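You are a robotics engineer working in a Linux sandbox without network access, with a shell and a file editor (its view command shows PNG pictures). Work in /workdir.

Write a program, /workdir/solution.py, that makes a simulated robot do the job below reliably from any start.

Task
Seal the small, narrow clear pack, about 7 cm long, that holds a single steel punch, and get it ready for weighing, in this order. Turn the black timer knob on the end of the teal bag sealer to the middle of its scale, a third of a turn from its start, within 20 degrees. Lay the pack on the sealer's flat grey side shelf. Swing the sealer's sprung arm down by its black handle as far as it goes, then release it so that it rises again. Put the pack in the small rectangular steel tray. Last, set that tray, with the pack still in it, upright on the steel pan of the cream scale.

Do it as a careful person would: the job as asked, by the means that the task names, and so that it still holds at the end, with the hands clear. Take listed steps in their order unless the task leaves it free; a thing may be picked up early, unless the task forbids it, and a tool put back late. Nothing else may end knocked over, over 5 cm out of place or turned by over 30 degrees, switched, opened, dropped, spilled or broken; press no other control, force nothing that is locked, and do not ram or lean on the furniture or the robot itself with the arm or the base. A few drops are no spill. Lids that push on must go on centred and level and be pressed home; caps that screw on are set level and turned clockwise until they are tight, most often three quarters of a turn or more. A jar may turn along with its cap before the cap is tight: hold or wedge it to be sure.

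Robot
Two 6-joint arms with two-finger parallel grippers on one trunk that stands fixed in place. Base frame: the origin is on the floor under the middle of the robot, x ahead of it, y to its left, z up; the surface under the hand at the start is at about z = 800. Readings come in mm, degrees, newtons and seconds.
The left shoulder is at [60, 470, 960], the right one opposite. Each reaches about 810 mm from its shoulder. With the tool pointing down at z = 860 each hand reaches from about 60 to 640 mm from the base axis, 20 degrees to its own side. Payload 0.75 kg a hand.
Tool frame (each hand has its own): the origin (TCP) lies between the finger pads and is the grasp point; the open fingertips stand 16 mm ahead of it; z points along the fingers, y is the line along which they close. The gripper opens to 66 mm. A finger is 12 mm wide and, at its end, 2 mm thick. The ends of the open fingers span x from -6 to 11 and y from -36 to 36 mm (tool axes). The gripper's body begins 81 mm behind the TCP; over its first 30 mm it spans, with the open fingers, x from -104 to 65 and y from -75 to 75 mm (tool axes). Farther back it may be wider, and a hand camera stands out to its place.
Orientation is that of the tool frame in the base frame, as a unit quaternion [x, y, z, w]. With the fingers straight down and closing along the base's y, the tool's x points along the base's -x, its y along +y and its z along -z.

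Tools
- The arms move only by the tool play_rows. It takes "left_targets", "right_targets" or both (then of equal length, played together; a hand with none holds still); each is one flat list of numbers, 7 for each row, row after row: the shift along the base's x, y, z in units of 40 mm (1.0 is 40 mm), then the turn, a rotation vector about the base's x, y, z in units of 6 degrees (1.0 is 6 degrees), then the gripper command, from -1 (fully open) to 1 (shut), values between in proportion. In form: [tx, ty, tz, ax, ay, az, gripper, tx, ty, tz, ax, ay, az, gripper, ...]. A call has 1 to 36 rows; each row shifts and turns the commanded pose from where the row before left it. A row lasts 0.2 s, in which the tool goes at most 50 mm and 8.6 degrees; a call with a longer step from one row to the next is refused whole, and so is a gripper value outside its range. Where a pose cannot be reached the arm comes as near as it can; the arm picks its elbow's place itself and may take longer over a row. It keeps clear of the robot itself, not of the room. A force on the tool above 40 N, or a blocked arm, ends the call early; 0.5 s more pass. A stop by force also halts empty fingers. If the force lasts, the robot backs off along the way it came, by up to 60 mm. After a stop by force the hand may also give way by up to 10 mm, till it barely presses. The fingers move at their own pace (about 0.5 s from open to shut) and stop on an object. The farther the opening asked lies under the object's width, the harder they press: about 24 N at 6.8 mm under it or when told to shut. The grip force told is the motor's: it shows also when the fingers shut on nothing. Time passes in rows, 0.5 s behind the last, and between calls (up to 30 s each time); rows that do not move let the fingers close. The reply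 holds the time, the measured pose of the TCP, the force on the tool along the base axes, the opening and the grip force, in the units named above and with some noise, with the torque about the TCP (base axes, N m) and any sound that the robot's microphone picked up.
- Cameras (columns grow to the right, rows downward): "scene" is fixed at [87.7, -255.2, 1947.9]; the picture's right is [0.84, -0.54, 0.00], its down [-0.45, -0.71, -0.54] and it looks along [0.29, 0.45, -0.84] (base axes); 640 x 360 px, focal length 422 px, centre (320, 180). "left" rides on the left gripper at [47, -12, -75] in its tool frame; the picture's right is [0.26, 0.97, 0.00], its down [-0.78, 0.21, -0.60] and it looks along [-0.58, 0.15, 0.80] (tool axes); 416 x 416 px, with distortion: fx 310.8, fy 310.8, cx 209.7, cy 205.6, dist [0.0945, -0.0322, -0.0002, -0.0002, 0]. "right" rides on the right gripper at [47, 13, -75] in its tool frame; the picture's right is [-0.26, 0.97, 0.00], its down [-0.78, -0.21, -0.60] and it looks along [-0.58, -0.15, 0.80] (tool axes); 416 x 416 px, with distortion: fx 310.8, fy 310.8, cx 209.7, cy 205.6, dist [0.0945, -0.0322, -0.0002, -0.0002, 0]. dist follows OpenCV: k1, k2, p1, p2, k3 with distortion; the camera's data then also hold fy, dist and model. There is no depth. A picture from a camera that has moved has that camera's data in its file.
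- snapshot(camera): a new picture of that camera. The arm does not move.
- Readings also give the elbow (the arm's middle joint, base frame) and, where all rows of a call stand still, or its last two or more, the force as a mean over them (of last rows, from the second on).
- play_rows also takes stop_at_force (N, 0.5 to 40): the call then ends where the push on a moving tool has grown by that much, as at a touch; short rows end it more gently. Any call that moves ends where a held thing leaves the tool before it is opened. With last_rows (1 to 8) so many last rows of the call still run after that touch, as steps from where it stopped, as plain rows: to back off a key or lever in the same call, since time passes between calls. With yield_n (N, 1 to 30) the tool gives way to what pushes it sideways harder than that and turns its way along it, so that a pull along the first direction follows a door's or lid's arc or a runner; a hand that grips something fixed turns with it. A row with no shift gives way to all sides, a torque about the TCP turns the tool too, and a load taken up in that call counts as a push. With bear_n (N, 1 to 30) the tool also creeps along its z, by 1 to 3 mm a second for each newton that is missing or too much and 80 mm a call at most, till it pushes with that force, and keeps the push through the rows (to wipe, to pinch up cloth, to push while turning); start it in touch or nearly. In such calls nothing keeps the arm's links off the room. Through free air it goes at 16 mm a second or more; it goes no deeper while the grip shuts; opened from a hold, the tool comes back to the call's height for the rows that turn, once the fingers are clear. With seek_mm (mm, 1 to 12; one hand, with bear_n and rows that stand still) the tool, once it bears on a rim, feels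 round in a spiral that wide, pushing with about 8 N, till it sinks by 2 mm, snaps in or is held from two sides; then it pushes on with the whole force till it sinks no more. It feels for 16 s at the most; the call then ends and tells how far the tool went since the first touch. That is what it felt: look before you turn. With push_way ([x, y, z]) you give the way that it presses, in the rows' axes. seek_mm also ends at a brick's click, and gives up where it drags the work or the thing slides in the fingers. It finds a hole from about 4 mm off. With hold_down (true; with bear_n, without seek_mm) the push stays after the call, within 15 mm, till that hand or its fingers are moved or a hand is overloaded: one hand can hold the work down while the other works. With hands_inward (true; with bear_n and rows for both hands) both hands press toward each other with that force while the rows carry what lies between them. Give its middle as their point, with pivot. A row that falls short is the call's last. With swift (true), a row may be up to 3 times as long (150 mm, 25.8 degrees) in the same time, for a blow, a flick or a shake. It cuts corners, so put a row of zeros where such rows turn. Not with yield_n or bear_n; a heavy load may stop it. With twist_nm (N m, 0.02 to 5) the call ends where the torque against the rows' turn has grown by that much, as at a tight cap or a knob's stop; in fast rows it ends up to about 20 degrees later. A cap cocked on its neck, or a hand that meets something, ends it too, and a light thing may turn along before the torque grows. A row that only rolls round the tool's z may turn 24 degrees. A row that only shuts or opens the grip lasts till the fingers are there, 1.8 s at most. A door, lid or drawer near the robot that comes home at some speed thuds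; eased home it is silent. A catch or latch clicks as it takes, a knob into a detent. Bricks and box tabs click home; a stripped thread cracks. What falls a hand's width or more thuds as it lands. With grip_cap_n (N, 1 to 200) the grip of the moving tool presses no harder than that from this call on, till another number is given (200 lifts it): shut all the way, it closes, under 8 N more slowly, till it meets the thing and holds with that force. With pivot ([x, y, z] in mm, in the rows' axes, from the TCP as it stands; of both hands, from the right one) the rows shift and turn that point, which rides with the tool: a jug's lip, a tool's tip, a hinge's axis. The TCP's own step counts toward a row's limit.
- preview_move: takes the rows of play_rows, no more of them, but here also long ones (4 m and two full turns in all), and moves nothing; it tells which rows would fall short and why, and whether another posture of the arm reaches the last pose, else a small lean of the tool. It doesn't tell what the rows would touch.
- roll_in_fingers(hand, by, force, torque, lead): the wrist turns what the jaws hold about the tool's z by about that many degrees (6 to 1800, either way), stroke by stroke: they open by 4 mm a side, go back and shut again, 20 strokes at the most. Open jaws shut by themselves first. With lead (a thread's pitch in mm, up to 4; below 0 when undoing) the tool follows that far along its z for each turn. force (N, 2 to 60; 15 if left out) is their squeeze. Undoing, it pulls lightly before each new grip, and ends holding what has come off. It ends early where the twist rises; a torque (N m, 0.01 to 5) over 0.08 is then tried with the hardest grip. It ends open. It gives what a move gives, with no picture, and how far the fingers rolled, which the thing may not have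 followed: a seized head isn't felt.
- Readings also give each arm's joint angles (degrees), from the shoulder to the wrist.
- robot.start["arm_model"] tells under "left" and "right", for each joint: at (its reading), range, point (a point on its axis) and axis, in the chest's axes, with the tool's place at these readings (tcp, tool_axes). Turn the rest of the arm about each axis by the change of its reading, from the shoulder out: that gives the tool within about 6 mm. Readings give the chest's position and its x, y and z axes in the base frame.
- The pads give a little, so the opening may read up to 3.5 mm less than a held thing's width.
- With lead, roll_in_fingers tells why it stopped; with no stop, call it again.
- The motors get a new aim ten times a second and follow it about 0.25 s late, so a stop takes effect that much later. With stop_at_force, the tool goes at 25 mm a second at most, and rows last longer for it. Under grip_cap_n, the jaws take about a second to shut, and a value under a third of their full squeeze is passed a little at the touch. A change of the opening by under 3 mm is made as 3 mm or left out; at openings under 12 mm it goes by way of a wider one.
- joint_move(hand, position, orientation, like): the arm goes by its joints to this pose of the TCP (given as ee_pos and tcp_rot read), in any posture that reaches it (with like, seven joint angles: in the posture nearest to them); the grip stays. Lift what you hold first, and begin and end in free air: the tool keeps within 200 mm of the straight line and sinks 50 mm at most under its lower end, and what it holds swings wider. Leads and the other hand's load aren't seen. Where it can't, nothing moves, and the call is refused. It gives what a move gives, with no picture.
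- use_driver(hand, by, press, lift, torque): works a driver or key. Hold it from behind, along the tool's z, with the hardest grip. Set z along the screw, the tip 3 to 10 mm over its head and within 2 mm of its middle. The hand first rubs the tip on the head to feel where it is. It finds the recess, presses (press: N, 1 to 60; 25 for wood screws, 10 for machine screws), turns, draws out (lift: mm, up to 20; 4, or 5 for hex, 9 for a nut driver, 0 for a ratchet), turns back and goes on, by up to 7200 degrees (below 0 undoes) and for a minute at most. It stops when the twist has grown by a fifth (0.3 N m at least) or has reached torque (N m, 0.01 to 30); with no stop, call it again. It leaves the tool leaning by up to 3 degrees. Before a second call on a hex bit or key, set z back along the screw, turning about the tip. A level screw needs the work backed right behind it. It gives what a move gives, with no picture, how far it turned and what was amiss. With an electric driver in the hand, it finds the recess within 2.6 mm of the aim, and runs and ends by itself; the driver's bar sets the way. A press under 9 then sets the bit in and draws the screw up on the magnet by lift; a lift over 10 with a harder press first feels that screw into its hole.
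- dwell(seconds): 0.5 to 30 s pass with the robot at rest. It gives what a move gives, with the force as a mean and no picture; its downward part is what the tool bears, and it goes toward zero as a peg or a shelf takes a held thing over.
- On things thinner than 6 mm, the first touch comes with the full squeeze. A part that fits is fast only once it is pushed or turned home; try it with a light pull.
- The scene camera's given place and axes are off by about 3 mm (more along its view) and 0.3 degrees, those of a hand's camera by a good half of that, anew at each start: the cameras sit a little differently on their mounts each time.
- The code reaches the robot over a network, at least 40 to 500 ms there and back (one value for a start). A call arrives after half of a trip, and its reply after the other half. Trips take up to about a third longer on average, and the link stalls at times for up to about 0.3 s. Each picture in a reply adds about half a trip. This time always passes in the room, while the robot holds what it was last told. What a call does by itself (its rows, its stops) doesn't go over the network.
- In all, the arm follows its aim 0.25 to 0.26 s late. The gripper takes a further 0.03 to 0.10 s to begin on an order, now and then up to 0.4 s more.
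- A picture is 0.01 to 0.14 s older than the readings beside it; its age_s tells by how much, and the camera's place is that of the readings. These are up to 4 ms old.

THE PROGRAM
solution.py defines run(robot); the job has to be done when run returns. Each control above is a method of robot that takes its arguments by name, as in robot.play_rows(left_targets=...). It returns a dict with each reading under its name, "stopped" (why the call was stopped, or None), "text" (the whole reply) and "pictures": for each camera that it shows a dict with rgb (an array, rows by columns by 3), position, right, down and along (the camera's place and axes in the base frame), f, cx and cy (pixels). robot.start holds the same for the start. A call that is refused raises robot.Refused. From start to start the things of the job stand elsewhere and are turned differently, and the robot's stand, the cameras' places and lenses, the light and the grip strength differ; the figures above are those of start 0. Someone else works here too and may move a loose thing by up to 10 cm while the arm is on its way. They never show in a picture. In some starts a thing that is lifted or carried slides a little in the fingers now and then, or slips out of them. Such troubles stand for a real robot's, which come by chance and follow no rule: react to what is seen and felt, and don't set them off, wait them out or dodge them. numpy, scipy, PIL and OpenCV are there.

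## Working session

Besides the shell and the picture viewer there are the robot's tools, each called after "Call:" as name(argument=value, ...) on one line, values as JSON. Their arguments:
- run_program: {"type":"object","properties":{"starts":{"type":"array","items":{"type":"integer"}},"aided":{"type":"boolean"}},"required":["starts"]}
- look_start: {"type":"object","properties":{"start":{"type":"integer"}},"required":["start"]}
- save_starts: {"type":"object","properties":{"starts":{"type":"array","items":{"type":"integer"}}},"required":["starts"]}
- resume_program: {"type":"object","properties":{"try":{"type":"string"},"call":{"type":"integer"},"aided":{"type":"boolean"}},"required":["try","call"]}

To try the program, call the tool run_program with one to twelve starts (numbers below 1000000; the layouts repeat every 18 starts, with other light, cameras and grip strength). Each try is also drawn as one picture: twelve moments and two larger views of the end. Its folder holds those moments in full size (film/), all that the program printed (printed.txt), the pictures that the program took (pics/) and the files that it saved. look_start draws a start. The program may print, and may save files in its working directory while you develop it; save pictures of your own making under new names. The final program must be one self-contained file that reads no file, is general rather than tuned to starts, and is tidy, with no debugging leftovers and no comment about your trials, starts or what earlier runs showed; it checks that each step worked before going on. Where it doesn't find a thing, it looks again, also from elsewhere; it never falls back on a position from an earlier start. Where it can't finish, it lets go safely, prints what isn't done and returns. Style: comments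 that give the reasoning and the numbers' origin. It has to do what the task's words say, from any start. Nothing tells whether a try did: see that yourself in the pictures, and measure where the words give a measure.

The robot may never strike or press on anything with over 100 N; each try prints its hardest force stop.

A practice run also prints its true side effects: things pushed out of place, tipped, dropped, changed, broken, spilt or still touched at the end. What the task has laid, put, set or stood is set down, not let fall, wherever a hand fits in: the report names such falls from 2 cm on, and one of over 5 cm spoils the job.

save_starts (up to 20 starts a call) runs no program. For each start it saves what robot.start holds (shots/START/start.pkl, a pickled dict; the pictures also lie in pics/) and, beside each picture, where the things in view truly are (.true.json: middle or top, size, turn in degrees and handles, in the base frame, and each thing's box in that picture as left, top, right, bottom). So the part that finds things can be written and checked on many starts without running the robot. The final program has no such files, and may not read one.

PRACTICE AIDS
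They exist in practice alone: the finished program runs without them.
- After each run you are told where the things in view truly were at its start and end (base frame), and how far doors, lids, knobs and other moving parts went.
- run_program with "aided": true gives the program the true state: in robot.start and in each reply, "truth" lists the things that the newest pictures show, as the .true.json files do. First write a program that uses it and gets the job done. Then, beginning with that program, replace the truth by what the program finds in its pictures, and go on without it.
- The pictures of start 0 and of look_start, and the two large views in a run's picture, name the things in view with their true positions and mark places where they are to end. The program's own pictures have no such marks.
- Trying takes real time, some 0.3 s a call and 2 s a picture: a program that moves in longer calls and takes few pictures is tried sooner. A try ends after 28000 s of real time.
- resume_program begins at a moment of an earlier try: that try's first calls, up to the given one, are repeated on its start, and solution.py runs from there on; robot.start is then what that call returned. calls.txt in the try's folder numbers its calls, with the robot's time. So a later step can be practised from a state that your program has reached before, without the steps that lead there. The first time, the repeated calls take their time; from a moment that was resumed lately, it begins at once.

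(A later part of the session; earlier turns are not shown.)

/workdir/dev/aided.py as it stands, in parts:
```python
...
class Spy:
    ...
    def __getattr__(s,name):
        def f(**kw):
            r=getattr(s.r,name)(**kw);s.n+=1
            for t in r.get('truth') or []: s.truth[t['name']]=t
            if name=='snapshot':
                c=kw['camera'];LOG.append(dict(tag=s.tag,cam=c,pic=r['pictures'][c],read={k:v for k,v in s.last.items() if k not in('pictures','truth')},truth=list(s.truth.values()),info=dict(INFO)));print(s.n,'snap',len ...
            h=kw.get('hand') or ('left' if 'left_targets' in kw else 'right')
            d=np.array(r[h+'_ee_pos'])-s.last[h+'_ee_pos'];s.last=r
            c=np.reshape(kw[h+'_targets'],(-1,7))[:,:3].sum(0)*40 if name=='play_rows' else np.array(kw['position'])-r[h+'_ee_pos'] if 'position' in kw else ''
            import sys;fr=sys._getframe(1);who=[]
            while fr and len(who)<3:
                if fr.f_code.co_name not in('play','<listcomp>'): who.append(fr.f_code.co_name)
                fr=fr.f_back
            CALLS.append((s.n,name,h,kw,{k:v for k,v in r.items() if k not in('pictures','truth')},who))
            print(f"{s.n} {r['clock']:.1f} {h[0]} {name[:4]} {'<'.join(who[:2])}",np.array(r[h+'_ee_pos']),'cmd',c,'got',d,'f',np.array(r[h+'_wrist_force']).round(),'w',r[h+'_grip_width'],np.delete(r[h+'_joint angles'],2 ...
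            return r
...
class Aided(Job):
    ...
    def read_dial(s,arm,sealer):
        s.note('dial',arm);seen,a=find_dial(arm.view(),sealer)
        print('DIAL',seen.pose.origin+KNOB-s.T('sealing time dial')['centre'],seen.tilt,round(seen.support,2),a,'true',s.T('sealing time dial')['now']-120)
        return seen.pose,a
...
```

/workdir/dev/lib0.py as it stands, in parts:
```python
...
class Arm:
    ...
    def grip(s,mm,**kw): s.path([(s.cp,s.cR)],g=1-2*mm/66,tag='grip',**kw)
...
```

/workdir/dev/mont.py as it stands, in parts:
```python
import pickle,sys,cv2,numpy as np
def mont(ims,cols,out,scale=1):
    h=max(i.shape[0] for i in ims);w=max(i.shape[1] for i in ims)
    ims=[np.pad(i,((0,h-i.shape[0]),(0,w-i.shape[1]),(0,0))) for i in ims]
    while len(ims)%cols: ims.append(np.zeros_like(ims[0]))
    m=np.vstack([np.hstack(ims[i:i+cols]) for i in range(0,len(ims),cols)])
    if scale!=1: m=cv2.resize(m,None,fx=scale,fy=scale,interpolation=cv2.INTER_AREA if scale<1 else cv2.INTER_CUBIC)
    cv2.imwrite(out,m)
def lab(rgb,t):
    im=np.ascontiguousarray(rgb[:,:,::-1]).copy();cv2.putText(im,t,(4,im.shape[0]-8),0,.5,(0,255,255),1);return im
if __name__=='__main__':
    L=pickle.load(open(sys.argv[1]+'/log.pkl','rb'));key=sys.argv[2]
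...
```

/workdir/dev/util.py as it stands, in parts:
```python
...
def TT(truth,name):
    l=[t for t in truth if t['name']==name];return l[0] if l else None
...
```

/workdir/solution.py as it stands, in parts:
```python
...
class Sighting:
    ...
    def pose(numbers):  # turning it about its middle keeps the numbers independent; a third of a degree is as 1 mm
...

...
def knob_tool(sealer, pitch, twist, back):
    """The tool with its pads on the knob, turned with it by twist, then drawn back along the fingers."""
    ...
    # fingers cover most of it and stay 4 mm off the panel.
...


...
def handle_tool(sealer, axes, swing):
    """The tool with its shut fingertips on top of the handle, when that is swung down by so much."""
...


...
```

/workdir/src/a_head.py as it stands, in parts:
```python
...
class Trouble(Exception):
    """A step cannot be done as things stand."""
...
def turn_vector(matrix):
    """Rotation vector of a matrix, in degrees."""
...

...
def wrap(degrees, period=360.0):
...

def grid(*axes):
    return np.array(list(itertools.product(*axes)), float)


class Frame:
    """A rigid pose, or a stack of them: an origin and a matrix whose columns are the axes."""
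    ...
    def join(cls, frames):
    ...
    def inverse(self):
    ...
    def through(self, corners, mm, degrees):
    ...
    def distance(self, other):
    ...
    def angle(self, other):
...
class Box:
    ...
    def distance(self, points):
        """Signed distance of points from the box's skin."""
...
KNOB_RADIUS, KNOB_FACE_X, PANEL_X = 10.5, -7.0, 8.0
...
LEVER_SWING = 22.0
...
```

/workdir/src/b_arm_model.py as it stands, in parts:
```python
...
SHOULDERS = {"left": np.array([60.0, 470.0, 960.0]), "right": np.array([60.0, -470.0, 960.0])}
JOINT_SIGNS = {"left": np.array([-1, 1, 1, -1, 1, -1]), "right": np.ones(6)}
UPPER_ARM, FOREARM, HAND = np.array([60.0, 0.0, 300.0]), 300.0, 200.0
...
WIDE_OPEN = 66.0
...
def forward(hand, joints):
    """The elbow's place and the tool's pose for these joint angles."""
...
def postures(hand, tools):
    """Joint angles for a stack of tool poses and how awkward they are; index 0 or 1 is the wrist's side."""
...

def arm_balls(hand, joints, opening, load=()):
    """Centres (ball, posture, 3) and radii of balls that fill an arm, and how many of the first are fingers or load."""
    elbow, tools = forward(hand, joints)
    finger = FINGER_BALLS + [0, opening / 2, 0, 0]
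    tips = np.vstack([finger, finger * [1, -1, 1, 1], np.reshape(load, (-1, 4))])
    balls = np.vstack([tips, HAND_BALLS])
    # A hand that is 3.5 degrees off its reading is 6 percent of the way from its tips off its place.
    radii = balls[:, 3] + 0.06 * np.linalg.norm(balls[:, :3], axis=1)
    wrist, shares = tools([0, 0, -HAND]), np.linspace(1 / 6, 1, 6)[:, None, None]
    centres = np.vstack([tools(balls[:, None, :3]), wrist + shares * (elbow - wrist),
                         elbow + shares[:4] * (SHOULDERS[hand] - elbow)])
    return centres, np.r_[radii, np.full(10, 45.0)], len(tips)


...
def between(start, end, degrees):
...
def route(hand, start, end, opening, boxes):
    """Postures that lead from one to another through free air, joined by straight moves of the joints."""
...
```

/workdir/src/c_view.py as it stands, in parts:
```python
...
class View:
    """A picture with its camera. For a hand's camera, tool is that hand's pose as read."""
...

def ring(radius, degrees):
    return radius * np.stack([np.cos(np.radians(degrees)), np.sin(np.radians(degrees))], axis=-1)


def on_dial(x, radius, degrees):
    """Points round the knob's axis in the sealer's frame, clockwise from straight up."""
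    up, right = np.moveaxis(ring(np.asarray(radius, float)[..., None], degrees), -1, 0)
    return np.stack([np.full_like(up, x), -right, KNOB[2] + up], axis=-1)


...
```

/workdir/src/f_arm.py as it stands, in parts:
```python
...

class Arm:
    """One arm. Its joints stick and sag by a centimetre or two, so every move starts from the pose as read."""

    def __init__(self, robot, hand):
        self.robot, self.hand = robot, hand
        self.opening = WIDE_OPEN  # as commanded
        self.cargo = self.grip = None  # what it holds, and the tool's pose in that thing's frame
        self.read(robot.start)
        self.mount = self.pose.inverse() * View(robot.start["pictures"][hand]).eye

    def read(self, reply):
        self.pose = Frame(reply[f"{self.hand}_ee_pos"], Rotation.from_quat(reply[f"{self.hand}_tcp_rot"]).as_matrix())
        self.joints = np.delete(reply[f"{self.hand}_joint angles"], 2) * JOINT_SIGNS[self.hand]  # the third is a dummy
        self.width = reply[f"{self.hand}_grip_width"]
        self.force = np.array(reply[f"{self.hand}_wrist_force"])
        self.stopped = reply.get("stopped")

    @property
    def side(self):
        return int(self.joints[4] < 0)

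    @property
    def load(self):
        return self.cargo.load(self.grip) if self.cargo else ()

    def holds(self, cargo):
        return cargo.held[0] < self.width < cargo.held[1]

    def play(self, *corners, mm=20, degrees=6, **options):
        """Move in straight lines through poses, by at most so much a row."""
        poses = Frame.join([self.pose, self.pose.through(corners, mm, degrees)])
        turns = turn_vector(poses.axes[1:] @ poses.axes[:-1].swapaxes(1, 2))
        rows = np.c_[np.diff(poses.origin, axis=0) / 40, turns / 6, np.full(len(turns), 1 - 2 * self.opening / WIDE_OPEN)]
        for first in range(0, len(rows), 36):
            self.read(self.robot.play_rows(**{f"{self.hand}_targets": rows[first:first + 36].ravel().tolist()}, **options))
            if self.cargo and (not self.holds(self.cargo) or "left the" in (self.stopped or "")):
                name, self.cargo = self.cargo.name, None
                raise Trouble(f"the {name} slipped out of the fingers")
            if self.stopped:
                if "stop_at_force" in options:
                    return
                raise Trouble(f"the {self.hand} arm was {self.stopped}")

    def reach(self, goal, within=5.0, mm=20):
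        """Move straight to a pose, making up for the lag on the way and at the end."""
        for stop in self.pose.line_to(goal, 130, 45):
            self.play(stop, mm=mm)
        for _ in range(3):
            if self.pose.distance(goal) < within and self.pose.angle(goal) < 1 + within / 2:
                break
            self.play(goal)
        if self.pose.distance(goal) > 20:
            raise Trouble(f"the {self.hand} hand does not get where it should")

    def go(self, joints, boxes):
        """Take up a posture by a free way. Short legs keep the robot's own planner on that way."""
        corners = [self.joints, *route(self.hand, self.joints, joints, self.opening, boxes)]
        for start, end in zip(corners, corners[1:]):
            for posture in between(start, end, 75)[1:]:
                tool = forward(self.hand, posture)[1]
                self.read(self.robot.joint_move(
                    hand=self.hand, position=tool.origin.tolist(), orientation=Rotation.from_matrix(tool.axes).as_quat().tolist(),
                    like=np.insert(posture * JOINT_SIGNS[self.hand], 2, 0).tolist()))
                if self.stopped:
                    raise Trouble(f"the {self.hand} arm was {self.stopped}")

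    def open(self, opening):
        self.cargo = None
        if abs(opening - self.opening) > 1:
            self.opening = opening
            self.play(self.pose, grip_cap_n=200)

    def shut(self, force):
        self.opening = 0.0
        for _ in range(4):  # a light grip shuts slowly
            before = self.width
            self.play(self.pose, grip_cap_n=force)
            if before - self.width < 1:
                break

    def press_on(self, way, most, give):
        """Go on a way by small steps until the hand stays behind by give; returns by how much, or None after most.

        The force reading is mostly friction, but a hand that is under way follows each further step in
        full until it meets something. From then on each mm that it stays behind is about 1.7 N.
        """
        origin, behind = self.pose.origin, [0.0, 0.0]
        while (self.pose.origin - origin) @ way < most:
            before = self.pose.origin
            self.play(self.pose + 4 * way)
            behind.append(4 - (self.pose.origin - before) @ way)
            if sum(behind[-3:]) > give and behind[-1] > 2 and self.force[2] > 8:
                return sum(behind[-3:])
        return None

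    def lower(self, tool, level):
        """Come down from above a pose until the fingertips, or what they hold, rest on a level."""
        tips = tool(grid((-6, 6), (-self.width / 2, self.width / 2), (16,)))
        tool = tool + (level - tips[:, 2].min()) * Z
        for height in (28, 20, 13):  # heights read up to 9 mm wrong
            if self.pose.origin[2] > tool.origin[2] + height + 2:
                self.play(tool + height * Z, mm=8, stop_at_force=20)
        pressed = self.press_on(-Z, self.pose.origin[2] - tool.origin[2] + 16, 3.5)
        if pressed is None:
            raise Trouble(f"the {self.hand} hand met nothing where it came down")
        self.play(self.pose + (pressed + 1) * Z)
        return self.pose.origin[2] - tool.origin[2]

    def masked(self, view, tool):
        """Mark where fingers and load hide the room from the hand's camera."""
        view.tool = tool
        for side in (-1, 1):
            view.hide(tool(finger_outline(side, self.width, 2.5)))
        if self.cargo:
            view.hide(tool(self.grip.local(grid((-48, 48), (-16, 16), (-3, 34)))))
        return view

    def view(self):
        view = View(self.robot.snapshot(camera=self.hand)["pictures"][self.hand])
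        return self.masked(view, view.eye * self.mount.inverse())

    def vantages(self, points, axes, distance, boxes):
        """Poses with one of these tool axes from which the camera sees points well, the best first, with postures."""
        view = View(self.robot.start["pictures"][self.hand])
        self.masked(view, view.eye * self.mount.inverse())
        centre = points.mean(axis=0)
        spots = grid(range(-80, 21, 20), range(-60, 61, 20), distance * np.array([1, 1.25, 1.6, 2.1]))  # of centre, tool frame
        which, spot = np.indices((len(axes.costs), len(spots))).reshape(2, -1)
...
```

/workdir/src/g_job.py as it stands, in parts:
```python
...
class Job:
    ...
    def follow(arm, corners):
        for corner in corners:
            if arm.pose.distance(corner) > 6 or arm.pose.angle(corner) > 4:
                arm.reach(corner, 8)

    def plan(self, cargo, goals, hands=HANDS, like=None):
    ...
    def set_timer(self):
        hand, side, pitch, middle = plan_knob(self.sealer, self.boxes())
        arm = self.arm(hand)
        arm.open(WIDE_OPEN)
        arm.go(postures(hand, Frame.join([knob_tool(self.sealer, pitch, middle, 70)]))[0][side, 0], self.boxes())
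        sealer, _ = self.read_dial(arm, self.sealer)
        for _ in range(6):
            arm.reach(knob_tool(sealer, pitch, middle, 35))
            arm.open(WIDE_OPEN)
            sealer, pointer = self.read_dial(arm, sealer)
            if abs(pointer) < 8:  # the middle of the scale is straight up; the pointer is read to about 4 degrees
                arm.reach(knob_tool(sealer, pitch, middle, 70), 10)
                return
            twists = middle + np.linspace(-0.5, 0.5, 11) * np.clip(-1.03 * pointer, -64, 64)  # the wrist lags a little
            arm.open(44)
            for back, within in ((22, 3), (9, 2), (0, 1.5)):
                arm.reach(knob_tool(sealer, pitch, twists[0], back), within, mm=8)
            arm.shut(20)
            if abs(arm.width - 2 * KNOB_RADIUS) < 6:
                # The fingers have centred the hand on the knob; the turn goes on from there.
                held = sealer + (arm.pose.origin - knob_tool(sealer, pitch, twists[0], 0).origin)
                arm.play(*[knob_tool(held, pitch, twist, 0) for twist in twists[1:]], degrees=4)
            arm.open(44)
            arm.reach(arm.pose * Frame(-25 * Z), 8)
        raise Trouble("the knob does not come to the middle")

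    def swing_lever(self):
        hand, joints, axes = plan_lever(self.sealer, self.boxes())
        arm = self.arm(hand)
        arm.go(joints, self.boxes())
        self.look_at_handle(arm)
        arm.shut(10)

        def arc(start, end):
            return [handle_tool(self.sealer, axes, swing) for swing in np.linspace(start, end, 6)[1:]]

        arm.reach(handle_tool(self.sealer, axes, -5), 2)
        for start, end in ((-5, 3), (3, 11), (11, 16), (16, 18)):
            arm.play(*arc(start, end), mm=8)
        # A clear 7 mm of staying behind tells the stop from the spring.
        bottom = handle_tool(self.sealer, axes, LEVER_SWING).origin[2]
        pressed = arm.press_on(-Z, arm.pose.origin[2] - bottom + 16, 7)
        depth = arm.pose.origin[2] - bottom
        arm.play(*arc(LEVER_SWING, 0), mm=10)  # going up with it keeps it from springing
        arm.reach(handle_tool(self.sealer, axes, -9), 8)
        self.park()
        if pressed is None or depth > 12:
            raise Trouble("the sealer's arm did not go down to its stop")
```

View /workdir/pics/m.png

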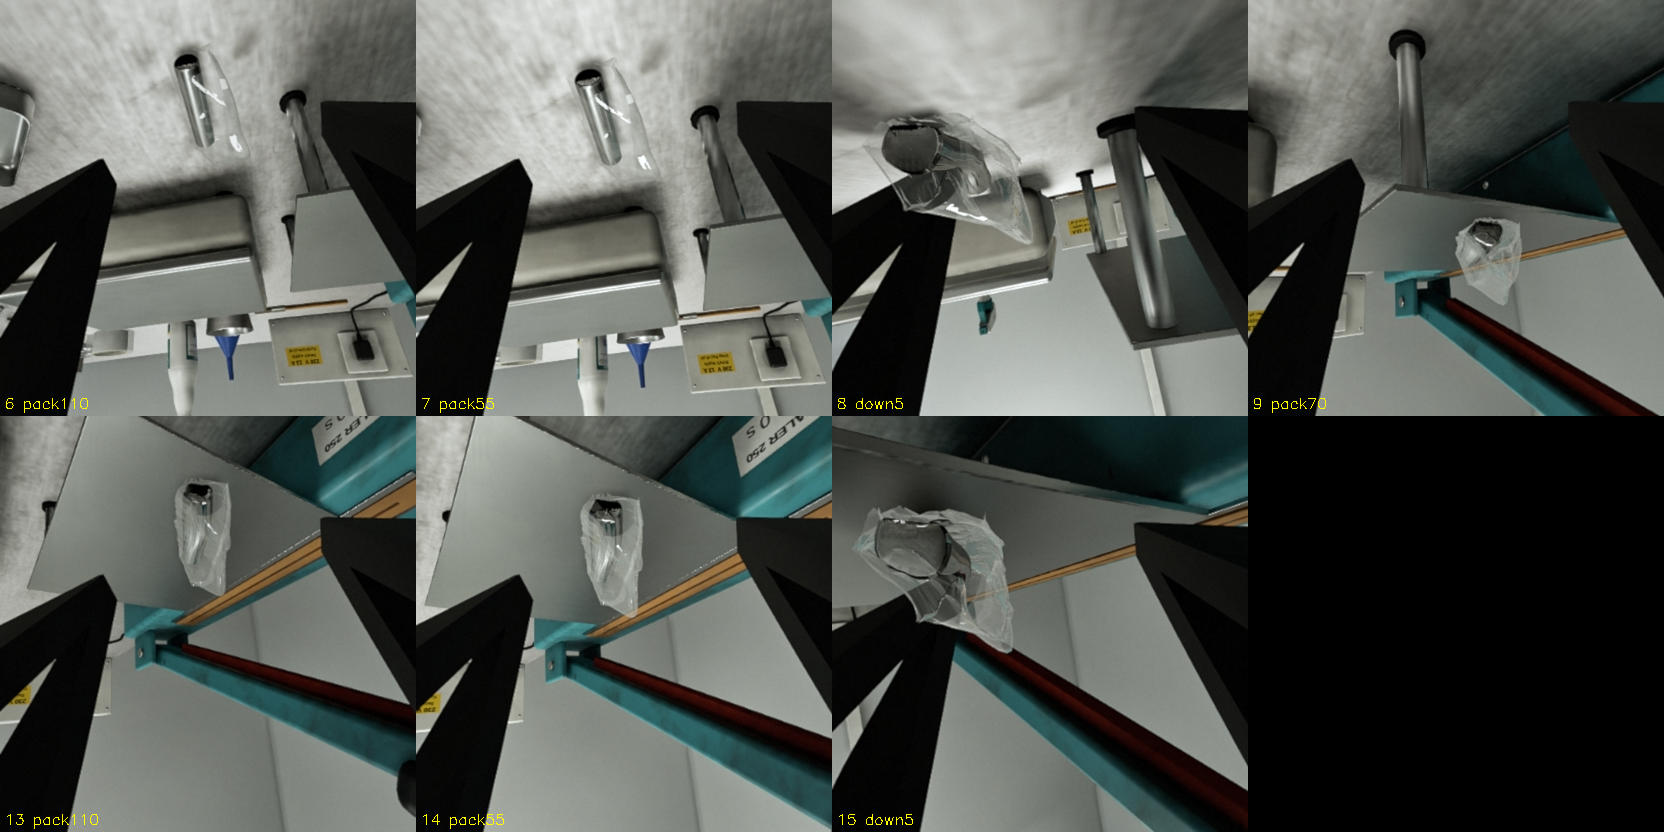

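View /workdir/pics/m2.png

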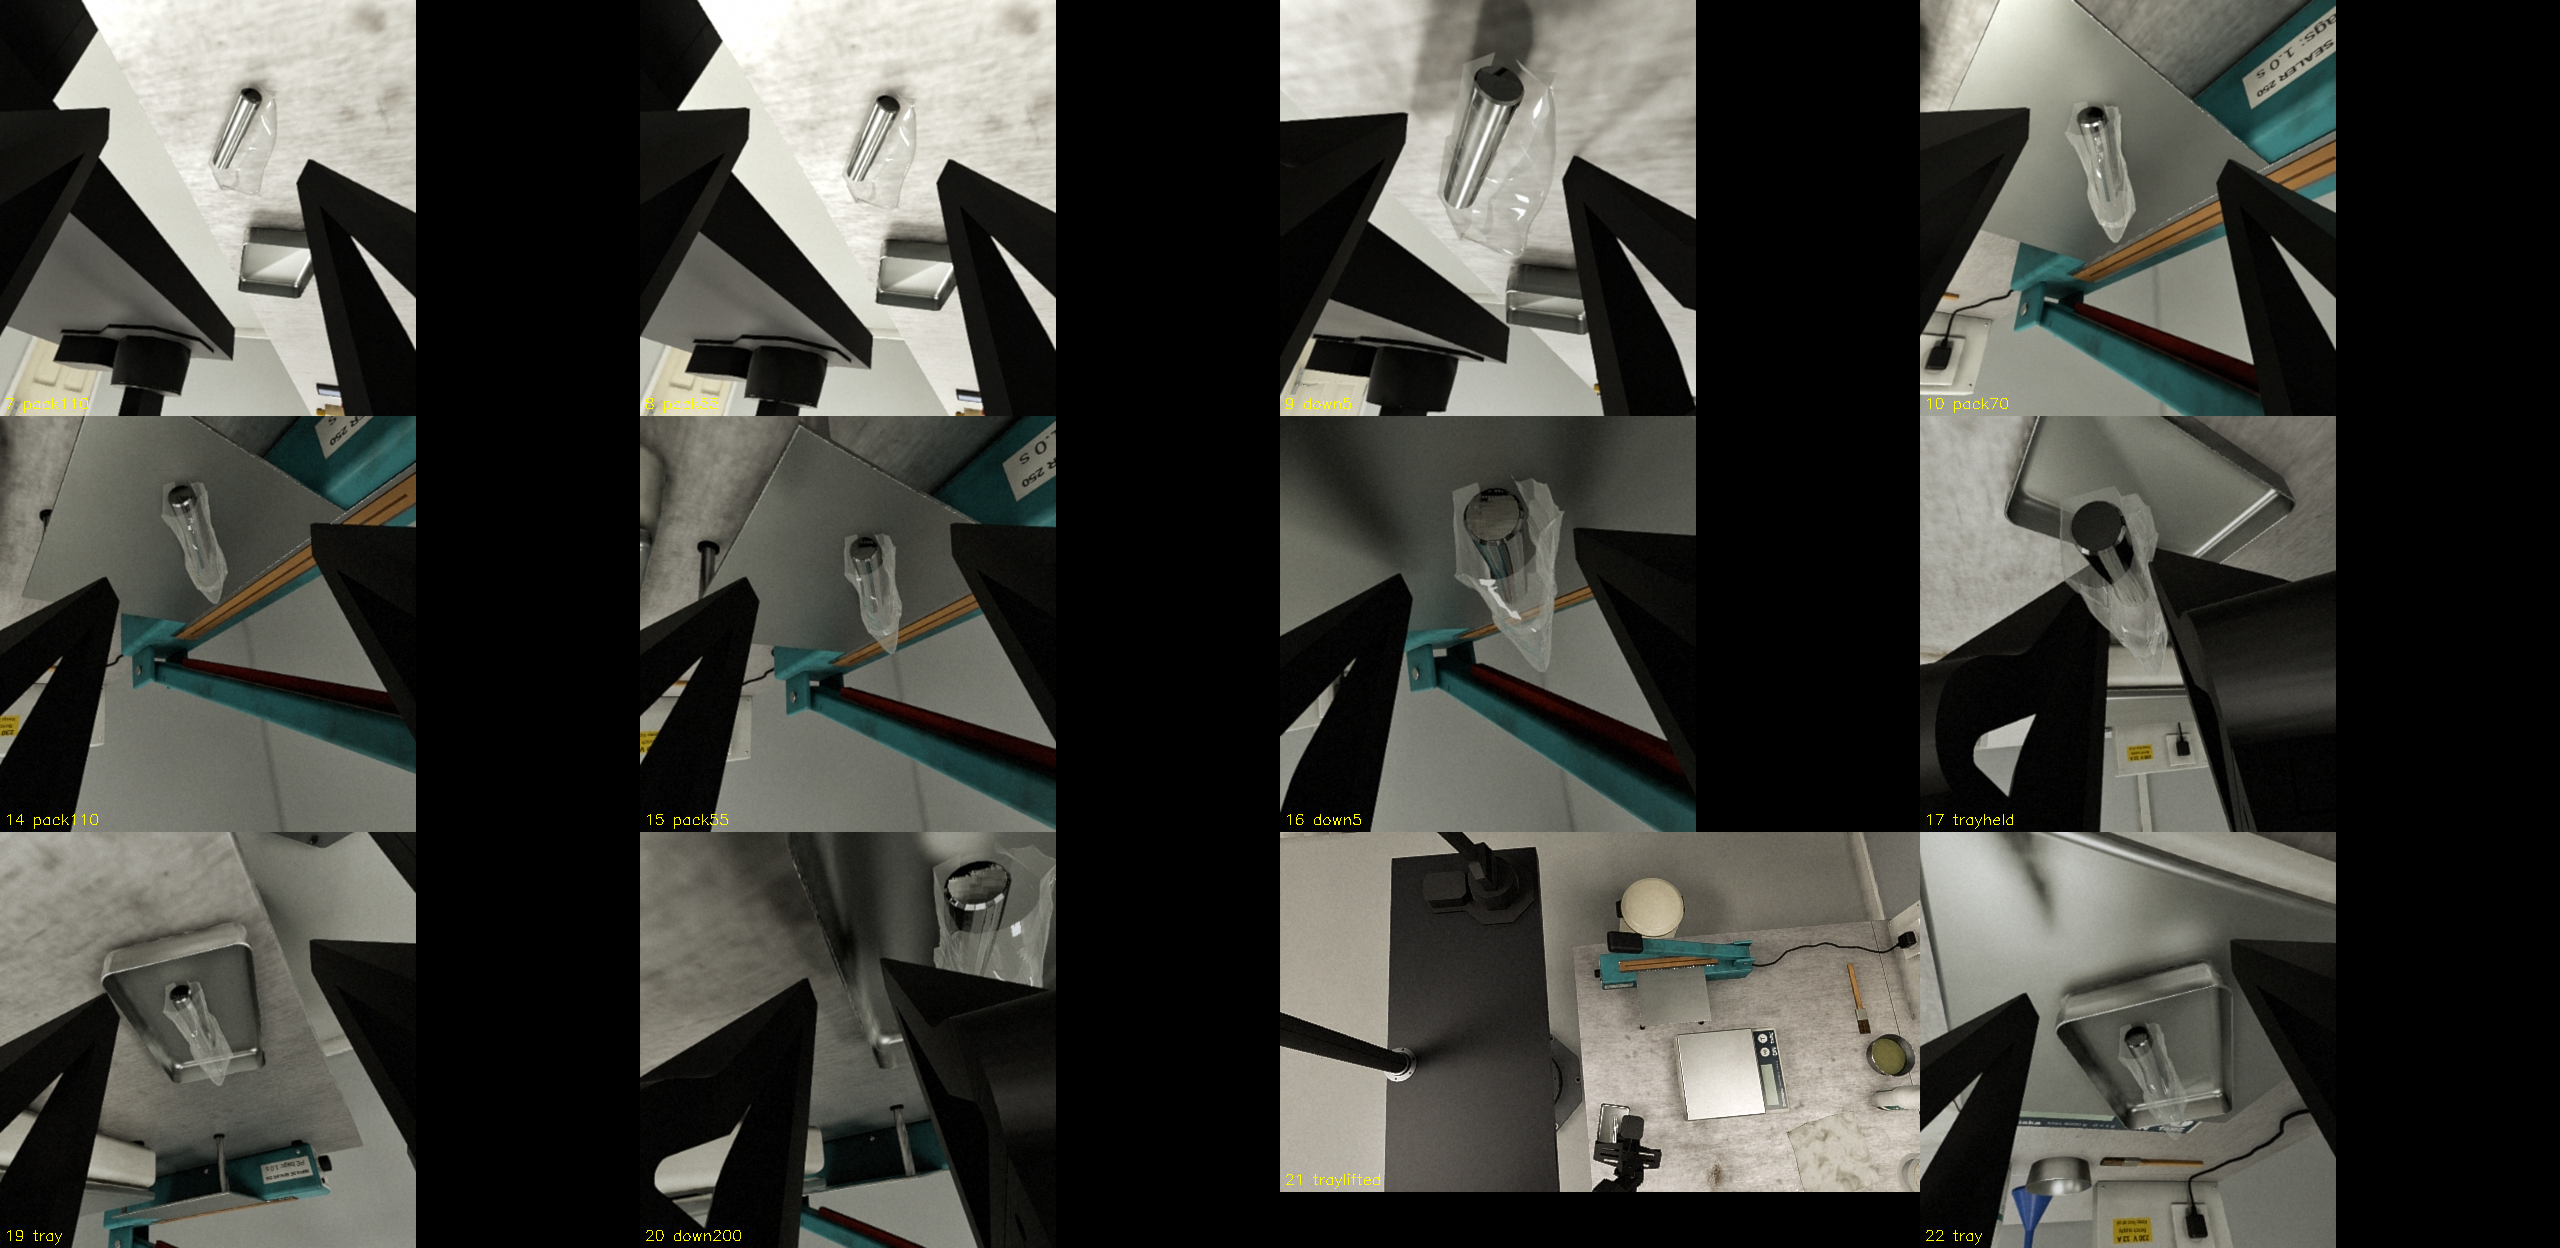

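```bash
cd /workdir && cat > dev/t.py <<'E'
exec(open('/workdir/dev/util.py').read())
for run in ('runs/009_start6','runs/009_start5','runs/008_start17'):
    L=pickle.load(open(run+'/log.pkl','rb'))
    for i,l in enumerate(L):
        if l['tag'] in('pack55','down5','tray'): print(i,l['tag'],TT(l['truth'],'wrapped punch'))
C=pickle.load(open('runs/009_start6/calls.pkl','rb'));print(C[60][4])
C=pickle.load(open('runs/009_start3/calls.pkl','rb'));print(C[-1][4]['text'])
E
python3 dev/t.py; sed -n '/^55 /,$p' runs/009_start8/printed.txt | cut -c1-150 | head -5; sed -n 5,40p runs/009_start8/printed.txt | cut -c1-150
```

```text
7 pack55 {'name': 'wrapped punch', 'centre': [468.0, -2.0, 808.0], 'size': [31.0, 74.0, 24.0], 'yaw': -82.0, 'tilt': 47, 'foot_top_z': [785.0, 830.0]}
8 down5 {'name': 'wrapped punch', 'centre': [468.0, -1.0, 813.0], 'corners': [[504.0, -12.0, 811.0], [503.0, 8.0, 817.0], [430.0, 10.0, 806.0], [435.0, -16.0, 806.0]], 'top_z': 836.0}
14 pack55 {'name': 'wrapped punch', 'centre': [512.0, 110.0, 889.0], 'corners': [[549.0, 119.0, 885.0], [538.0, 136.0, 891.0], [473.0, 100.0, 880.0], [490.0, 80.0, 880.0]], 'top_z': 911.0}
15 down5 {'name': 'wrapped punch', 'centre': [512.0, 111.0, 887.0], 'corners': [[548.0, 120.0, 885.0], [537.0, 137.0, 889.0], [474.0, 100.0, 880.0], [491.0, 81.0, 881.0]], 'top_z': 909.0}
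8 pack55 {'name': 'wrapped punch', 'centre': [319.0, -29.0, 808.0], 'size': [31.0, 74.0, 24.0], 'yaw': 158.0, 'tilt': 47, 'foot_top_z': [785.0, 830.0]}
9 down5 {'name': 'wrapped punch', 'centre': [319.0, -29.0, 808.0], 'size': [31.0, 74.0, 24.0], 'yaw': 158.0, 'tilt': 47, 'foot_top_z': [785.0, 830.0]}
15 pack55 {'name': 'wrapped punch', 'centre': [472.0, 108.0, 891.0], 'corners': [[505.0, 128.0, 895.0], [489.0, 140.0, 885.0], [437.0, 89.0, 888.0], [458.0, 72.0, 895.0]], 'top_z': 914.0}
16 down5 {'name': 'wrapped punch', 'centre': [472.0, 108.0, 891.0], 'corners': [[505.0, 128.0, 895.0], [489.0, 140.0, 885.0], [437.0, 89.0, 889.0], [458.0, 72.0, 895.0]], 'top_z': 914.0}
19 tray {'name': 'wrapped punch', 'centre': [321.0, -206.0, 820.0], 'corners': [[337.0, -171.0, 824.0], [317.0, -169.0, 814.0], [302.0, -241.0, 818.0], [328.0, -244.0, 824.0]], 'top_z': 843.0}
22 tray {'name': 'wrapped punch', 'centre': [608.0, -97.0, 890.0], 'corners': [[644.0, -84.0, 894.0], [631.0, -69.0, 884.0], [569.0, -109.0, 888.0], [587.0, -130.0, 894.0]], 'top_z': 913.0}
7 pack55 {'name': 'wrapped punch', 'centre': [426.0, 107.0, 808.0], 'size': [31.0, 74.0, 24.0], 'yaw': 1.0, 'tilt': 47, 'foot_top_z': [785.0, 830.0]}
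8 down5 {'name': 'wrapped punch', 'centre': [426.0, 107.0, 808.0], 'size': [31.0, 74.0, 24.0], 'yaw': 1.0, 'tilt': 47, 'foot_top_z': [785.0, 830.0]}
14 pack55 {'name': 'wrapped punch', 'centre': [506.0, 262.0, 890.0], 'corners': [[532.0, 290.0, 892.0], [514.0, 298.0, 892.0], [476.0, 235.0, 884.0], [500.0, 225.0, 882.0]], 'top_z': 912.0}
15 down5 {'name': 'wrapped punch', 'centre': [506.0, 262.0, 890.0], 'corners': [[532.0, 290.0, 892.0], [514.0, 298.0, 892.0], [476.0, 235.0, 884.0], [500.0, 225.0, 882.0]], 'top_z': 912.0}
18 tray {'name': 'wrapped punch', 'centre': [352.0, -51.0, 820.0], 'corners': [[388.0, -43.0, 821.0], [315.0, -37.0, 814.0], [316.0, -63.0, 812.0], [389.0, -63.0, 822.0]], 'top_z': 842.0}
21 tray {'name': 'wrapped punch', 'centre': [605.0, 59.0, 890.0], 'corners': [[636.0, 41.0, 891.0], [588.0, 95.0, 884.0], [571.0, 75.0, 882.0], [624.0, 26.0, 892.0]], 'top_z': 912.0}
{'stopped': None, 'text': "clock: 95.3\nleft_ee_pos: [307.4, 469.7, 1150.1]\nleft_tcp_rot: [0.002, 1.0, -0.001, -0.011]\nleft_wrist_force: [3.5, -0.8, 0.9]\nleft_wrist_torque: [-0.04, -0.08, -0.01]\nleft_grip_width: 65.7\nleft_gripper_force: 0.1\nleft_joint angles: [0.0, -18.0, 0.0, 91.3, 0.1, 107.9, -0.2]\nleft_elbow: [24.0, 469.9, 1263.9]\nright_ee_pos: [465.6, -3.2, 810.2]\nright_tcp_rot: [-0.004, 0.902, -0.001, 0.431]\nright_wrist_force: [-2.7, -5.8, 6.7]\nright_wrist_torque: [-0.13, -0.07, 0.18]\nright_grip_width: 56.4\nright_gripper_force: 0.7\nright_joint angles: [61.8, 52.7, 0.0, 69.2, -63.6, 49.8, 101.4]\nright_elbow: [189.9, -228.0, 1094.1]\nright joints allow a turn about the tool's z of: [70.0, -270.0]\nchest position: [-0.3, 0.1, 960.2]\nchest axes: [[1.0, 0.0, 0.0001], [0.0, 1.0, 0.0001], [-0.0001, -0.0001, 1.0]]", 'clock': 95.3, 'left_ee_pos': [307.4, 469.7, 1150.1], 'left_tcp_rot':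 [0.002, 1.0, -0.001, -0.011], 'left_wrist_force': [3.5, -0.8, 0.9], 'left_wrist_torque': [-0.04, -0.08, -0.01], 'left_grip_width': 65.7, 'left_gripper_force': 0.1, 'left_joint angles': [0.0, -18.0, 0.0, 91.3, 0.1, 107.9, -0.2], 'left_elbow': [24.0, 469.9, 1263.9], 'right_ee_pos': [465.6, -3.2, 810.2], 'right_tcp_rot': [-0.004, 0.902, -0.001, 0.431], 'right_wrist_force': [-2.7, -5.8, 6.7], 'right_wrist_torque': [-0.13, -0.07, 0.18], 'right_grip_width': 56.4, 'right_gripper_force': 0.7, 'right_joint angles': [61.8, 52.7, 0.0, 69.2, -63.6, 49.8, 101.4], 'right_elbow': [189.9, -228.0, 1094.1], "right joints allow a turn about the tool's z of": [70.0, -270.0], 'chest position': [-0.3, 0.1, 960.2], 'chest axes': [[1.0, 0.0, 0.0001], [0.0, 1.0, 0.0001], [-0.0001, -0.0001, 1.0]]}
clock: 61.5
left_ee_pos: [357.4, 213.5, 831.8]
left_tcp_rot: [-0.111, 0.872, -0.252, 0.404]
left_wrist_force: [-1.3, 1.5, -2.7]
left_mean force: [-4.95, 3.18, 5.5]
left_wrist_torque: [-0.12, -0.35, 0.0]
left_grip_width: 0.0
left_gripper_force: 20.3
left_joint angles: [52.1, 17.8, 0.0, 145.1, 35.1, -42.2, 27.5]
left_elbow: [151.0, 352.9, 1228.1]
right_ee_pos: [300.3, -470.5, 1158.1]
right_tcp_rot: [0.0, 1.0, 0.0, -0.005]
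right_wrist_force: [0.0, 1.1, -0.2]
right_mean force: [-0.07, -0.04, -0.04]
right_wrist_torque: [-0.01, 0.0, 0.0]
right_grip_width: 66.0
right_gripper_force: 0.0
right_joint angles: [-0.1, -19.1, 0.0, 90.7, 0.0, 109.1, -0.2]
right_elbow: [17.9, -470.1, 1263.0]
left joints allow a turn about the tool's z of: [200.0, -140.0]
chest position: [0.2, 0.0, 960.0]
chest axes: [[1.0, 0.0, 0.0], [0.0, 1.0, 0.0], [0.0, 0.0, 1.0]]
stopped in row 1 (left hand): the held thing left the tool; the commanded pose is now the measured one
55 72.5 r play reach<take [409.2 -57.1 853.8] cmd [-0.3  0.4  3.1] got [-0.1  0.4  0. ] f [-0. -1. -5.] w 55.9  
56 73.5 r play lower<take [411.4 -54.7 854.8] cmd [-0.2  0.  -8.9] got [2.2 2.4 1. ] f [ 5. 10.  2.] w 55.9  
57 74.9 r play lower<take [409.9 -55.9 845.6] cmd [ -2.4  -2.4 -17.9] got [-1.5 -1.2 -9.2] f [3. 4. 7.] w 55.9  
58 76.2 r play lower<take [408.1 -58.8 826.5] cmd [ -0.9  -1.2 -15.7] got [ -1.8  -2.9 -19.1] f [-4. -8.  4.] w 55.9  
59 77.1 r play press_on<lower [408.1 -58.7 824.6] cmd [ 0.  0. -4.] got [ 0.   0.1 -1.9] f [-4. -5.  7.] w 55.9  
4 6.4 l join go<set_timer [ 260.   153.1 1050.5] cmd [-0.8  0.8 -0.6] got [ -85.7   53.  -168.9] f [ 2. -1.  6.] w 65.9 [ 77. -16. 123. 127. -51. -67.
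5 7.8 l join go<set_timer [259.5 150.  892.2] cmd [ 0.8 -1.   0.6] got [  -0.5   -3.1 -158.3] f [-1.  2.  4.] w 65.9 [ 77.   9. 123. 127. -52. -67.] 
6 snap 1 left dial
DIAL [ 2.8  2.5 -4.2] [-0.   4.6 -0.6] 0.97 -124.67503340962524 true -120.0
7 9.3 l play reach<set_timer [287.  151.3 861.7] cmd [ 30.7   2.5 -30.4] got [ 27.5   1.3 -30.5] f [-2.  1.  6.] w 65.9  
8 snap 2 left dial
DIAL [ 3.1  1.4 -2.7] [0.3 6.5 1.2] 0.9 -124.11715158345064 true -120.0
9 10.7 l play open<set_timer [288.  151.4 861.2] cmd [0. 0. 0.] got [ 1.   0.1 -0.5] f [-1.  3.  5.] w 44.0  
10 12.6 l play reach<set_timer [300.  164.2 842.7] cmd [ 10.8  12.2 -11.4] got [ 12.   12.8 -18.5] f [ 4. -8. -3.] w 44.0  
11 13.5 l play reach<set_timer [299.7 165.  846.5] cmd [-1.2 -0.6  7.1] got [-0.3  0.8  3.8] f [  6. -10. -11.] w 44.0  
12 14.3 l play reach<set_timer [298.8 164.3 849.9] cmd [-0.9 -1.4  3.3] got [-0.9 -0.7  3.4] f [  4.  -8. -10.] w 44.0  
13 15.4 l play reach<set_timer [304.7 159.3 848.3] cmd [ 8.3 -6.  -8.6] got [ 5.9 -5.  -1.6] f [-7. 10.  6.] w 44.0  
14 16.3 l play reach<set_timer [307.1 158.7 841.4] cmd [ 2.4 -1.  -7. ] got [ 2.4 -0.6 -6.9] f [-6. 10.  6.] w 44.0  
15 17.3 l play reach<set_timer [313.1 155.5 834.9] cmd [ 5.8 -4.1 -5.9] got [ 6.  -3.2 -6.5] f [-6.  9.  7.] w 44.0  
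16 19.0 l play shut<shut [314.5 157.8 831.2] cmd [0. 0. 0.] got [ 1.4  2.3 -3.7] f [-4. 10.  5.] w 22.4  
17 19.9 l play shut<shut [314.5 157.8 831.2] cmd [0. 0. 0.] got [0. 0. 0.] f [-3.  8.  4.] w 22.4  
18 24.5 l play set_timer<run [309.9 150.6 828.3] cmd [ 0.  -6.5  0. ] got [-4.6 -7.2 -2.9] f [-6. 18.  0.] w 22.4  
19 26.4 l play open<set_timer [310.  150.7 828.3] cmd [0. 0. 0.] got [0.1 0.1 0. ] f [-0.  1.  2.] w 44.6  
20 27.5 l play reach<set_timer [298.7 141.8 838.8] cmd [-15.8 -10.   16.6] got [-11.3  -8.9  10.5] f [-0.  5. -8.] w 44.6  
21 29.4 l play reach<set_timer [290.5 145.9 867.8] cmd [-8.3  9.6 24.4] got [-8.2  4.1 29. ] f [  3. -14.  -6.] w 44.6  
22 30.2 l play reach<set_timer [290.8 150.9 864.4] cmd [-0.1  5.5 -4.6] got [ 0.3  5.  -3.4] f [  3. -14.  -5.] w 44.6  
23 32.2 l play open<set_timer [291.2 150.8 864.7] cmd [0. 0. 0.] got [ 0.4 -0.1  0.3] f [1. 0. 1.] w 65.9  
24 snap 3 left dial
DIAL [ 3.7  2.3 -3. ] [0.1 6.4 0.5] 0.94 -60.24845739235511 true -53.099999999999994
25 33.5 l play open<set_timer [290.9 150.7 864.5] cmd [0. 0. 0.] got [-0.3 -0.1 -0.2] f [ 0. -2. -1.] w 44.0  
26 35.4 l play reach<set_timer [299.1 163.6 851.4] cmd [  8.5  12.4 -14.8] got [  8.2  12.9 -13.1] f [  3. -12.  -9.] w 44.0  
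27 36.5 l play reach<set_timer [304.9 160.6 846.9] cmd [  8.7  -5.6 -10.2] got [ 5.8 -3.  -4.5] f [-5. 10.  6.] w 44.0  
28 37.3 l play reach<set_timer [309.  158.8 841.7] cmd [ 2.9 -2.6 -5.7] got [ 4.1 -1.8 -5.2] f [-6. 10.  4.] w 44.0  
29 38.4 l play reach<set_timer [312.9 155.  835. ] cmd [ 4.6 -4.4 -6.4] got [ 3.9 -3.8 -6.7] f [-5.  9.  7.] w 44.0  
30 40.1 l play shut<shut [313.3 156.7 831.5] cmd [0. 0. 0.] got [ 0.4  1.7 -3.5] f [-5.  9. -0.] w 22.4  
31 40.9 l play shut<shut [313.3 156.6 831.5] cmd [0. 0. 0.] got [ 0.  -0.1  0. ] f [-5.  8.  1.] w 22.4  
32 45.6 l play set_timer<run [309.  149.8 828.3] cmd [ 0.  -6.3 -0. ] got [-4.3 -6.8 -3.2] f [-9. 19.  0.] w 22.4  
33 47.5 l play open<set_timer [309.  149.9 828.3] cmd [0. 0. 0.] got [0.  0.1 0. ] f [0. 1. 0.] w 44.3  
34 48.6 l play reach<set_timer [299.  142.5 838. ] cmd [-15.8  -9.7  16.8] got [-10.   -7.4   9.7] f [-0.  4. -8.] w 44.3  
35 49.5 l play reach<set_timer [293.8 138.7 845. ] cmd [-5.8 -2.3  7.1] got [-5.2 -3.8  7. ] f [ 2. -3. -9.] w 44.3  
36 51.3 l play reach<set_timer [289.9 145.9 867.2] cmd [-2.7 12.6 18. ] got [-3.9  7.2 22.2] f [  4. -15.  -6.] w 44.3  
```

```bash
cd /workdir && python3 - <<'E'
s=open('src/b_arm_model.py').read()
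s=s.replace('''def arm_balls(''','''def leading(hand, joints, lead):
    """The commands that take an arm through postures, when the command now leads the first of them by lead.

    A joint stays put while its command is within a band of friction, which gravity shifts and widens.
    So a joint that turns back needs its command moved across the band first: 2.7 degrees or 25 mm at
    the outstretched shoulder. The bands are taken a little narrower than measured, so as not to overshoot.
    """
    elbow, tools = forward(hand, joints)
    masses = (elbow + tools([0, 0, -HAND]) + tools([0, 0, -120])) / 3 - SHOULDERS[hand]
    arm = (masses[:, :2] * ring(1.0, joints[:, 0])).sum(axis=1)[:, None]  # of gravity about the shoulder
    middle = np.array([0, 0, -0.35, 0, 0, 0]) - arm * [0, 0.00375, 0, 0, 0, 0]
    half = np.array([0.15, 0.45, 0.4, 0.25, 0.25, 0.25]) + arm * [0, 0.0016, 0, 0, 0, 0]
    # A lead beyond the band is a load or a push. It is kept for a small correction, not for a new move.
    most = 5 if np.abs(joints[-1] - joints[0]).max() < 3 else 1
    places = [np.clip((lead - middle[0]) / half[0], -most, most)]
    for step in np.diff(joints, axis=0):
        places.append(np.clip(places[-1] + 12 * step, np.minimum(places[-1], -1), np.maximum(places[-1], 1)))
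    return (joints + middle + half * places)[1:]


def arm_balls(''')
open('src/b_arm_model.py','w').write(s)
s=open('src/c_view.py').read()
a=s.index('def ring(');b=s.index('def on_dial')
ring=s[a:b];s=s[:a]+s[b:]
open('src/c_view.py','w').write(s)
s=open('src/a_head.py').read()
s=s.replace("def grid(",ring+"def grid(")
open('src/a_head.py','w').write(s)

s=open('src/f_arm.py').read()
a=s.index('class Arm:');b=s.index('    def masked(')
new='''class Arm:
    """One arm. Its joints stick and sag, so it keeps track of the commanded pose beside the pose as read."""

    def __init__(self, robot, hand):
        self.robot, self.hand = robot, hand
        self.opening = WIDE_OPEN  # as commanded
        self.cargo = self.grip = None  # what it holds, and the tool's pose in that thing's frame
        self.read(robot.start)
        self.mount = self.pose.inverse() * View(robot.start["pictures"][hand]).eye

    def read(self, reply, command=None):
        self.pose = Frame(reply[f"{self.hand}_ee_pos"], Rotation.from_quat(reply[f"{self.hand}_tcp_rot"]).as_matrix())
        self.joints = np.delete(reply[f"{self.hand}_joint angles"], 2) * JOINT_SIGNS[self.hand]  # the third is a dummy
        self.width = reply[f"{self.hand}_grip_width"]
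        self.force = np.array(reply[f"{self.hand}_wrist_force"])
        self.stopped = reply.get("stopped")
        self.command = self.pose if command is None or self.stopped else command  # a stop resets the command

    @property
    def side(self):
        return int(self.joints[4] < 0)

    @property
    def load(self):
        return self.cargo.load(self.grip) if self.cargo else ()

    def holds(self, cargo):
        return cargo.held[0] < self.width < cargo.held[1]

    def send(self, commands, **options):
        """Play a row for each of a stack of commanded poses."""
        poses = Frame.join([self.command, commands])
        turns = turn_vector(poses.axes[1:] @ poses.axes[:-1].swapaxes(1, 2))
        rows = np.c_[np.diff(poses.origin, axis=0) / 40, turns / 6, np.full(len(turns), 1 - 2 * self.opening / WIDE_OPEN)]
        for first in range(0, len(rows), 36):
            part = rows[first:first + 36]
            self.read(self.robot.play_rows(**{f"{self.hand}_targets": part.ravel().tolist()}, **options), poses[first + len(part)])
            if self.stopped:
                break
        let_go = "left the tool" in (self.stopped or "")
        if self.cargo and (let_go or not self.holds(self.cargo)):
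            name, self.cargo = self.cargo.name, None
            raise Trouble(f"the {name} slipped out of the fingers")
        if self.stopped and not let_go and "stop_at_force" not in options:
            raise Trouble(f"the {self.hand} arm was {self.stopped}")

    def play(self, *corners, mm=18, degrees=4.5, **options):
        """Move in straight lines through poses. The steps leave a row room for crossing the bands of friction."""
        joints = postures(self.hand, Frame.join([self.command, self.pose, self.pose.through(corners, mm, degrees)]))[0][self.side]
        commands = forward(self.hand, leading(self.hand, joints[1:], wrap(joints[0] - joints[1])))[1]
        self.send(self.command.through([commands[i] for i in range(len(commands))], 48, 8.4), **options)

    def reach(self, goal, within=5.0, mm=18):
        """Move straight to a pose and correct what is left over."""
        for _ in range(4):
            if self.pose.distance(goal) < within and self.pose.angle(goal) < 1 + within / 2:
                break
            self.play(goal, mm=mm)
        if self.pose.distance(goal) > 20:
            raise Trouble(f"the {self.hand} hand does not get where it should")

    def go(self, joints, boxes):
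        """Take up a posture by a free way. Short legs keep the robot's own planner on that way."""
        corners = [self.joints, *route(self.hand, self.joints, joints, self.opening, boxes)]
        for start, end in zip(corners, corners[1:]):
            for posture in leading(self.hand, between(start, end, 75), 0):
                tool = forward(self.hand, posture)[1]
                self.read(self.robot.joint_move(
                    hand=self.hand, position=tool.origin.tolist(), orientation=Rotation.from_matrix(tool.axes).as_quat().tolist(),
                    like=np.insert(posture * JOINT_SIGNS[self.hand], 2, 0).tolist()), tool)
                if self.stopped:
                    raise Trouble(f"the {self.hand} arm was {self.stopped}")

    def open(self, opening):
        self.cargo = None
        if abs(opening - self.opening) > 1:
            self.opening = opening
            self.send(self.command, grip_cap_n=200)

    def shut(self, force):
        self.opening = 0.0
        for _ in range(4):  # a light grip shuts slowly
            before = self.width
            self.send(self.command, grip_cap_n=force)
            if before - self.width < 1:
                break

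    def press_down(self, tool, lowest, give):
        """Go down the upright through a pose by small steps, until the hand stays behind by give.

        Returns by how much it did, or None if it got down to the height lowest. The force reading is mostly
        friction, 4 to 6 N on the way down, but a hand that is under way follows each further step in full
        until it meets something. From then on each mm that it stays behind is about 1.7 N.
        """
        behind = []
        while self.pose.origin[2] > lowest and len(behind) < 30:
            aim = self.pose.origin[2] - 3
            self.play(tool + (aim - tool.origin[2]) * Z)
            behind.append(self.pose.origin[2] - aim)
            if sum(behind[-4:]) > give and behind[-1] > 1.5 and self.force[2] > 7.5:
                return sum(behind[-4:])
        return None

    def lower(self, tool, level):
        """Come down from above a pose until the fingertips, or what they hold, rest on a level.

        Returns by how much they met something before that level, as read.
        """
        tips = tool(grid((-6, 6), (-self.width / 2, self.width / 2), (16,)))
        tool = tool + (level - tips[:, 2].min()) * Z
        for height in (24, 11):  # heights read up to 9 mm wrong
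            self.play(tool + height * Z, mm=8, stop_at_force=22)
        pressed = self.press_down(tool, tool.origin[2] - 18, 3.5)
        if pressed is None:
            raise Trouble(f"the {self.hand} hand met nothing where it came down")
        early = self.pose.origin[2] - tool.origin[2]
        self.send(self.command + (pressed + 3) * Z)  # takes the push off without lifting the hand
        return early

'''
s=s[:a]+new+s[b:]
open('src/f_arm.py','w').write(s)

s=open('src/g_job.py').read()
a=s.index('        sealer, _ = self.read_dial');b=s.index('        raise Trouble("the knob does not come')
s=s[:a]+'''        sealer, pointer = self.read_dial(arm, self.sealer)
        for _ in range(7):
            if abs(pointer) < 7:  # the middle of the scale is straight up; the pointer is read to about 5 degrees
                arm.reach(knob_tool(sealer, pitch, middle, 70), 10)
                return
            twists = middle + np.linspace(-0.5, 0.5, 11) * np.clip(-pointer, -62, 62)
            # The hand's error changes with its posture, so it looks again as it stands to grip.
            arm.reach(knob_tool(sealer, pitch, twists[0], 32), 3)
            sealer, _ = self.read_dial(arm, sealer)
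            arm.open(44)
            for back, within in ((14, 2.5), (0, 1.5)):
                arm.reach(knob_tool(sealer, pitch, twists[0], back), within, mm=8)
            arm.shut(20)
            if abs(arm.width - 2 * KNOB_RADIUS) < 6:
                # The fingers have centred the hand on the knob; the turn goes on from there.
                held = sealer + (arm.pose.origin - knob_tool(sealer, pitch, twists[0], 0).origin)
                arm.play(*[knob_tool(held, pitch, twist, 0) for twist in twists[1:]], degrees=4)
            arm.open(44)
            arm.reach(arm.pose * Frame(-32 * Z), 8, mm=10)
            arm.open(WIDE_OPEN)
            sealer, pointer = self.read_dial(arm, sealer)
'''+s[b:]
a=s.index('        arm.reach(handle_tool(self.sealer, axes, -5), 2)');b=s.index('        arm.play(*arc(LEVER_SWING, 0)')
s=s[:a]+'''        arm.reach(handle_tool(self.sealer, axes, -5), 2)
        arm.play(*arc(-5, 8), *arc(8, 19), mm=8)
        # A clear 7 mm of staying behind tells the stop from the spring.
        bottom = handle_tool(self.sealer, axes, LEVER_SWING)
        pressed = arm.press_down(bottom, bottom.origin[2] - 20, 7)
        depth = arm.pose.origin[2] - bottom.origin[2]
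'''+s[b:]
s=s.replace('''        for corner in corners:
            if arm.pose.distance(corner) > 6 or arm.pose.angle(corner) > 4:
                arm.reach(corner, 8)
''','''        for corner in corners:
            arm.reach(corner, 8)
''')
open('src/g_job.py','w').write(s)
s=open('dev/aided.py').read()
s=s.replace("not in('play','<listcomp>')","not in('play','send','<listcomp>')")
open('dev/aided.py','w').write(s)
E
cat src/*.py dev/aided.py > solution.py; python3 -c "import solution"
```

```text
(no output)
```

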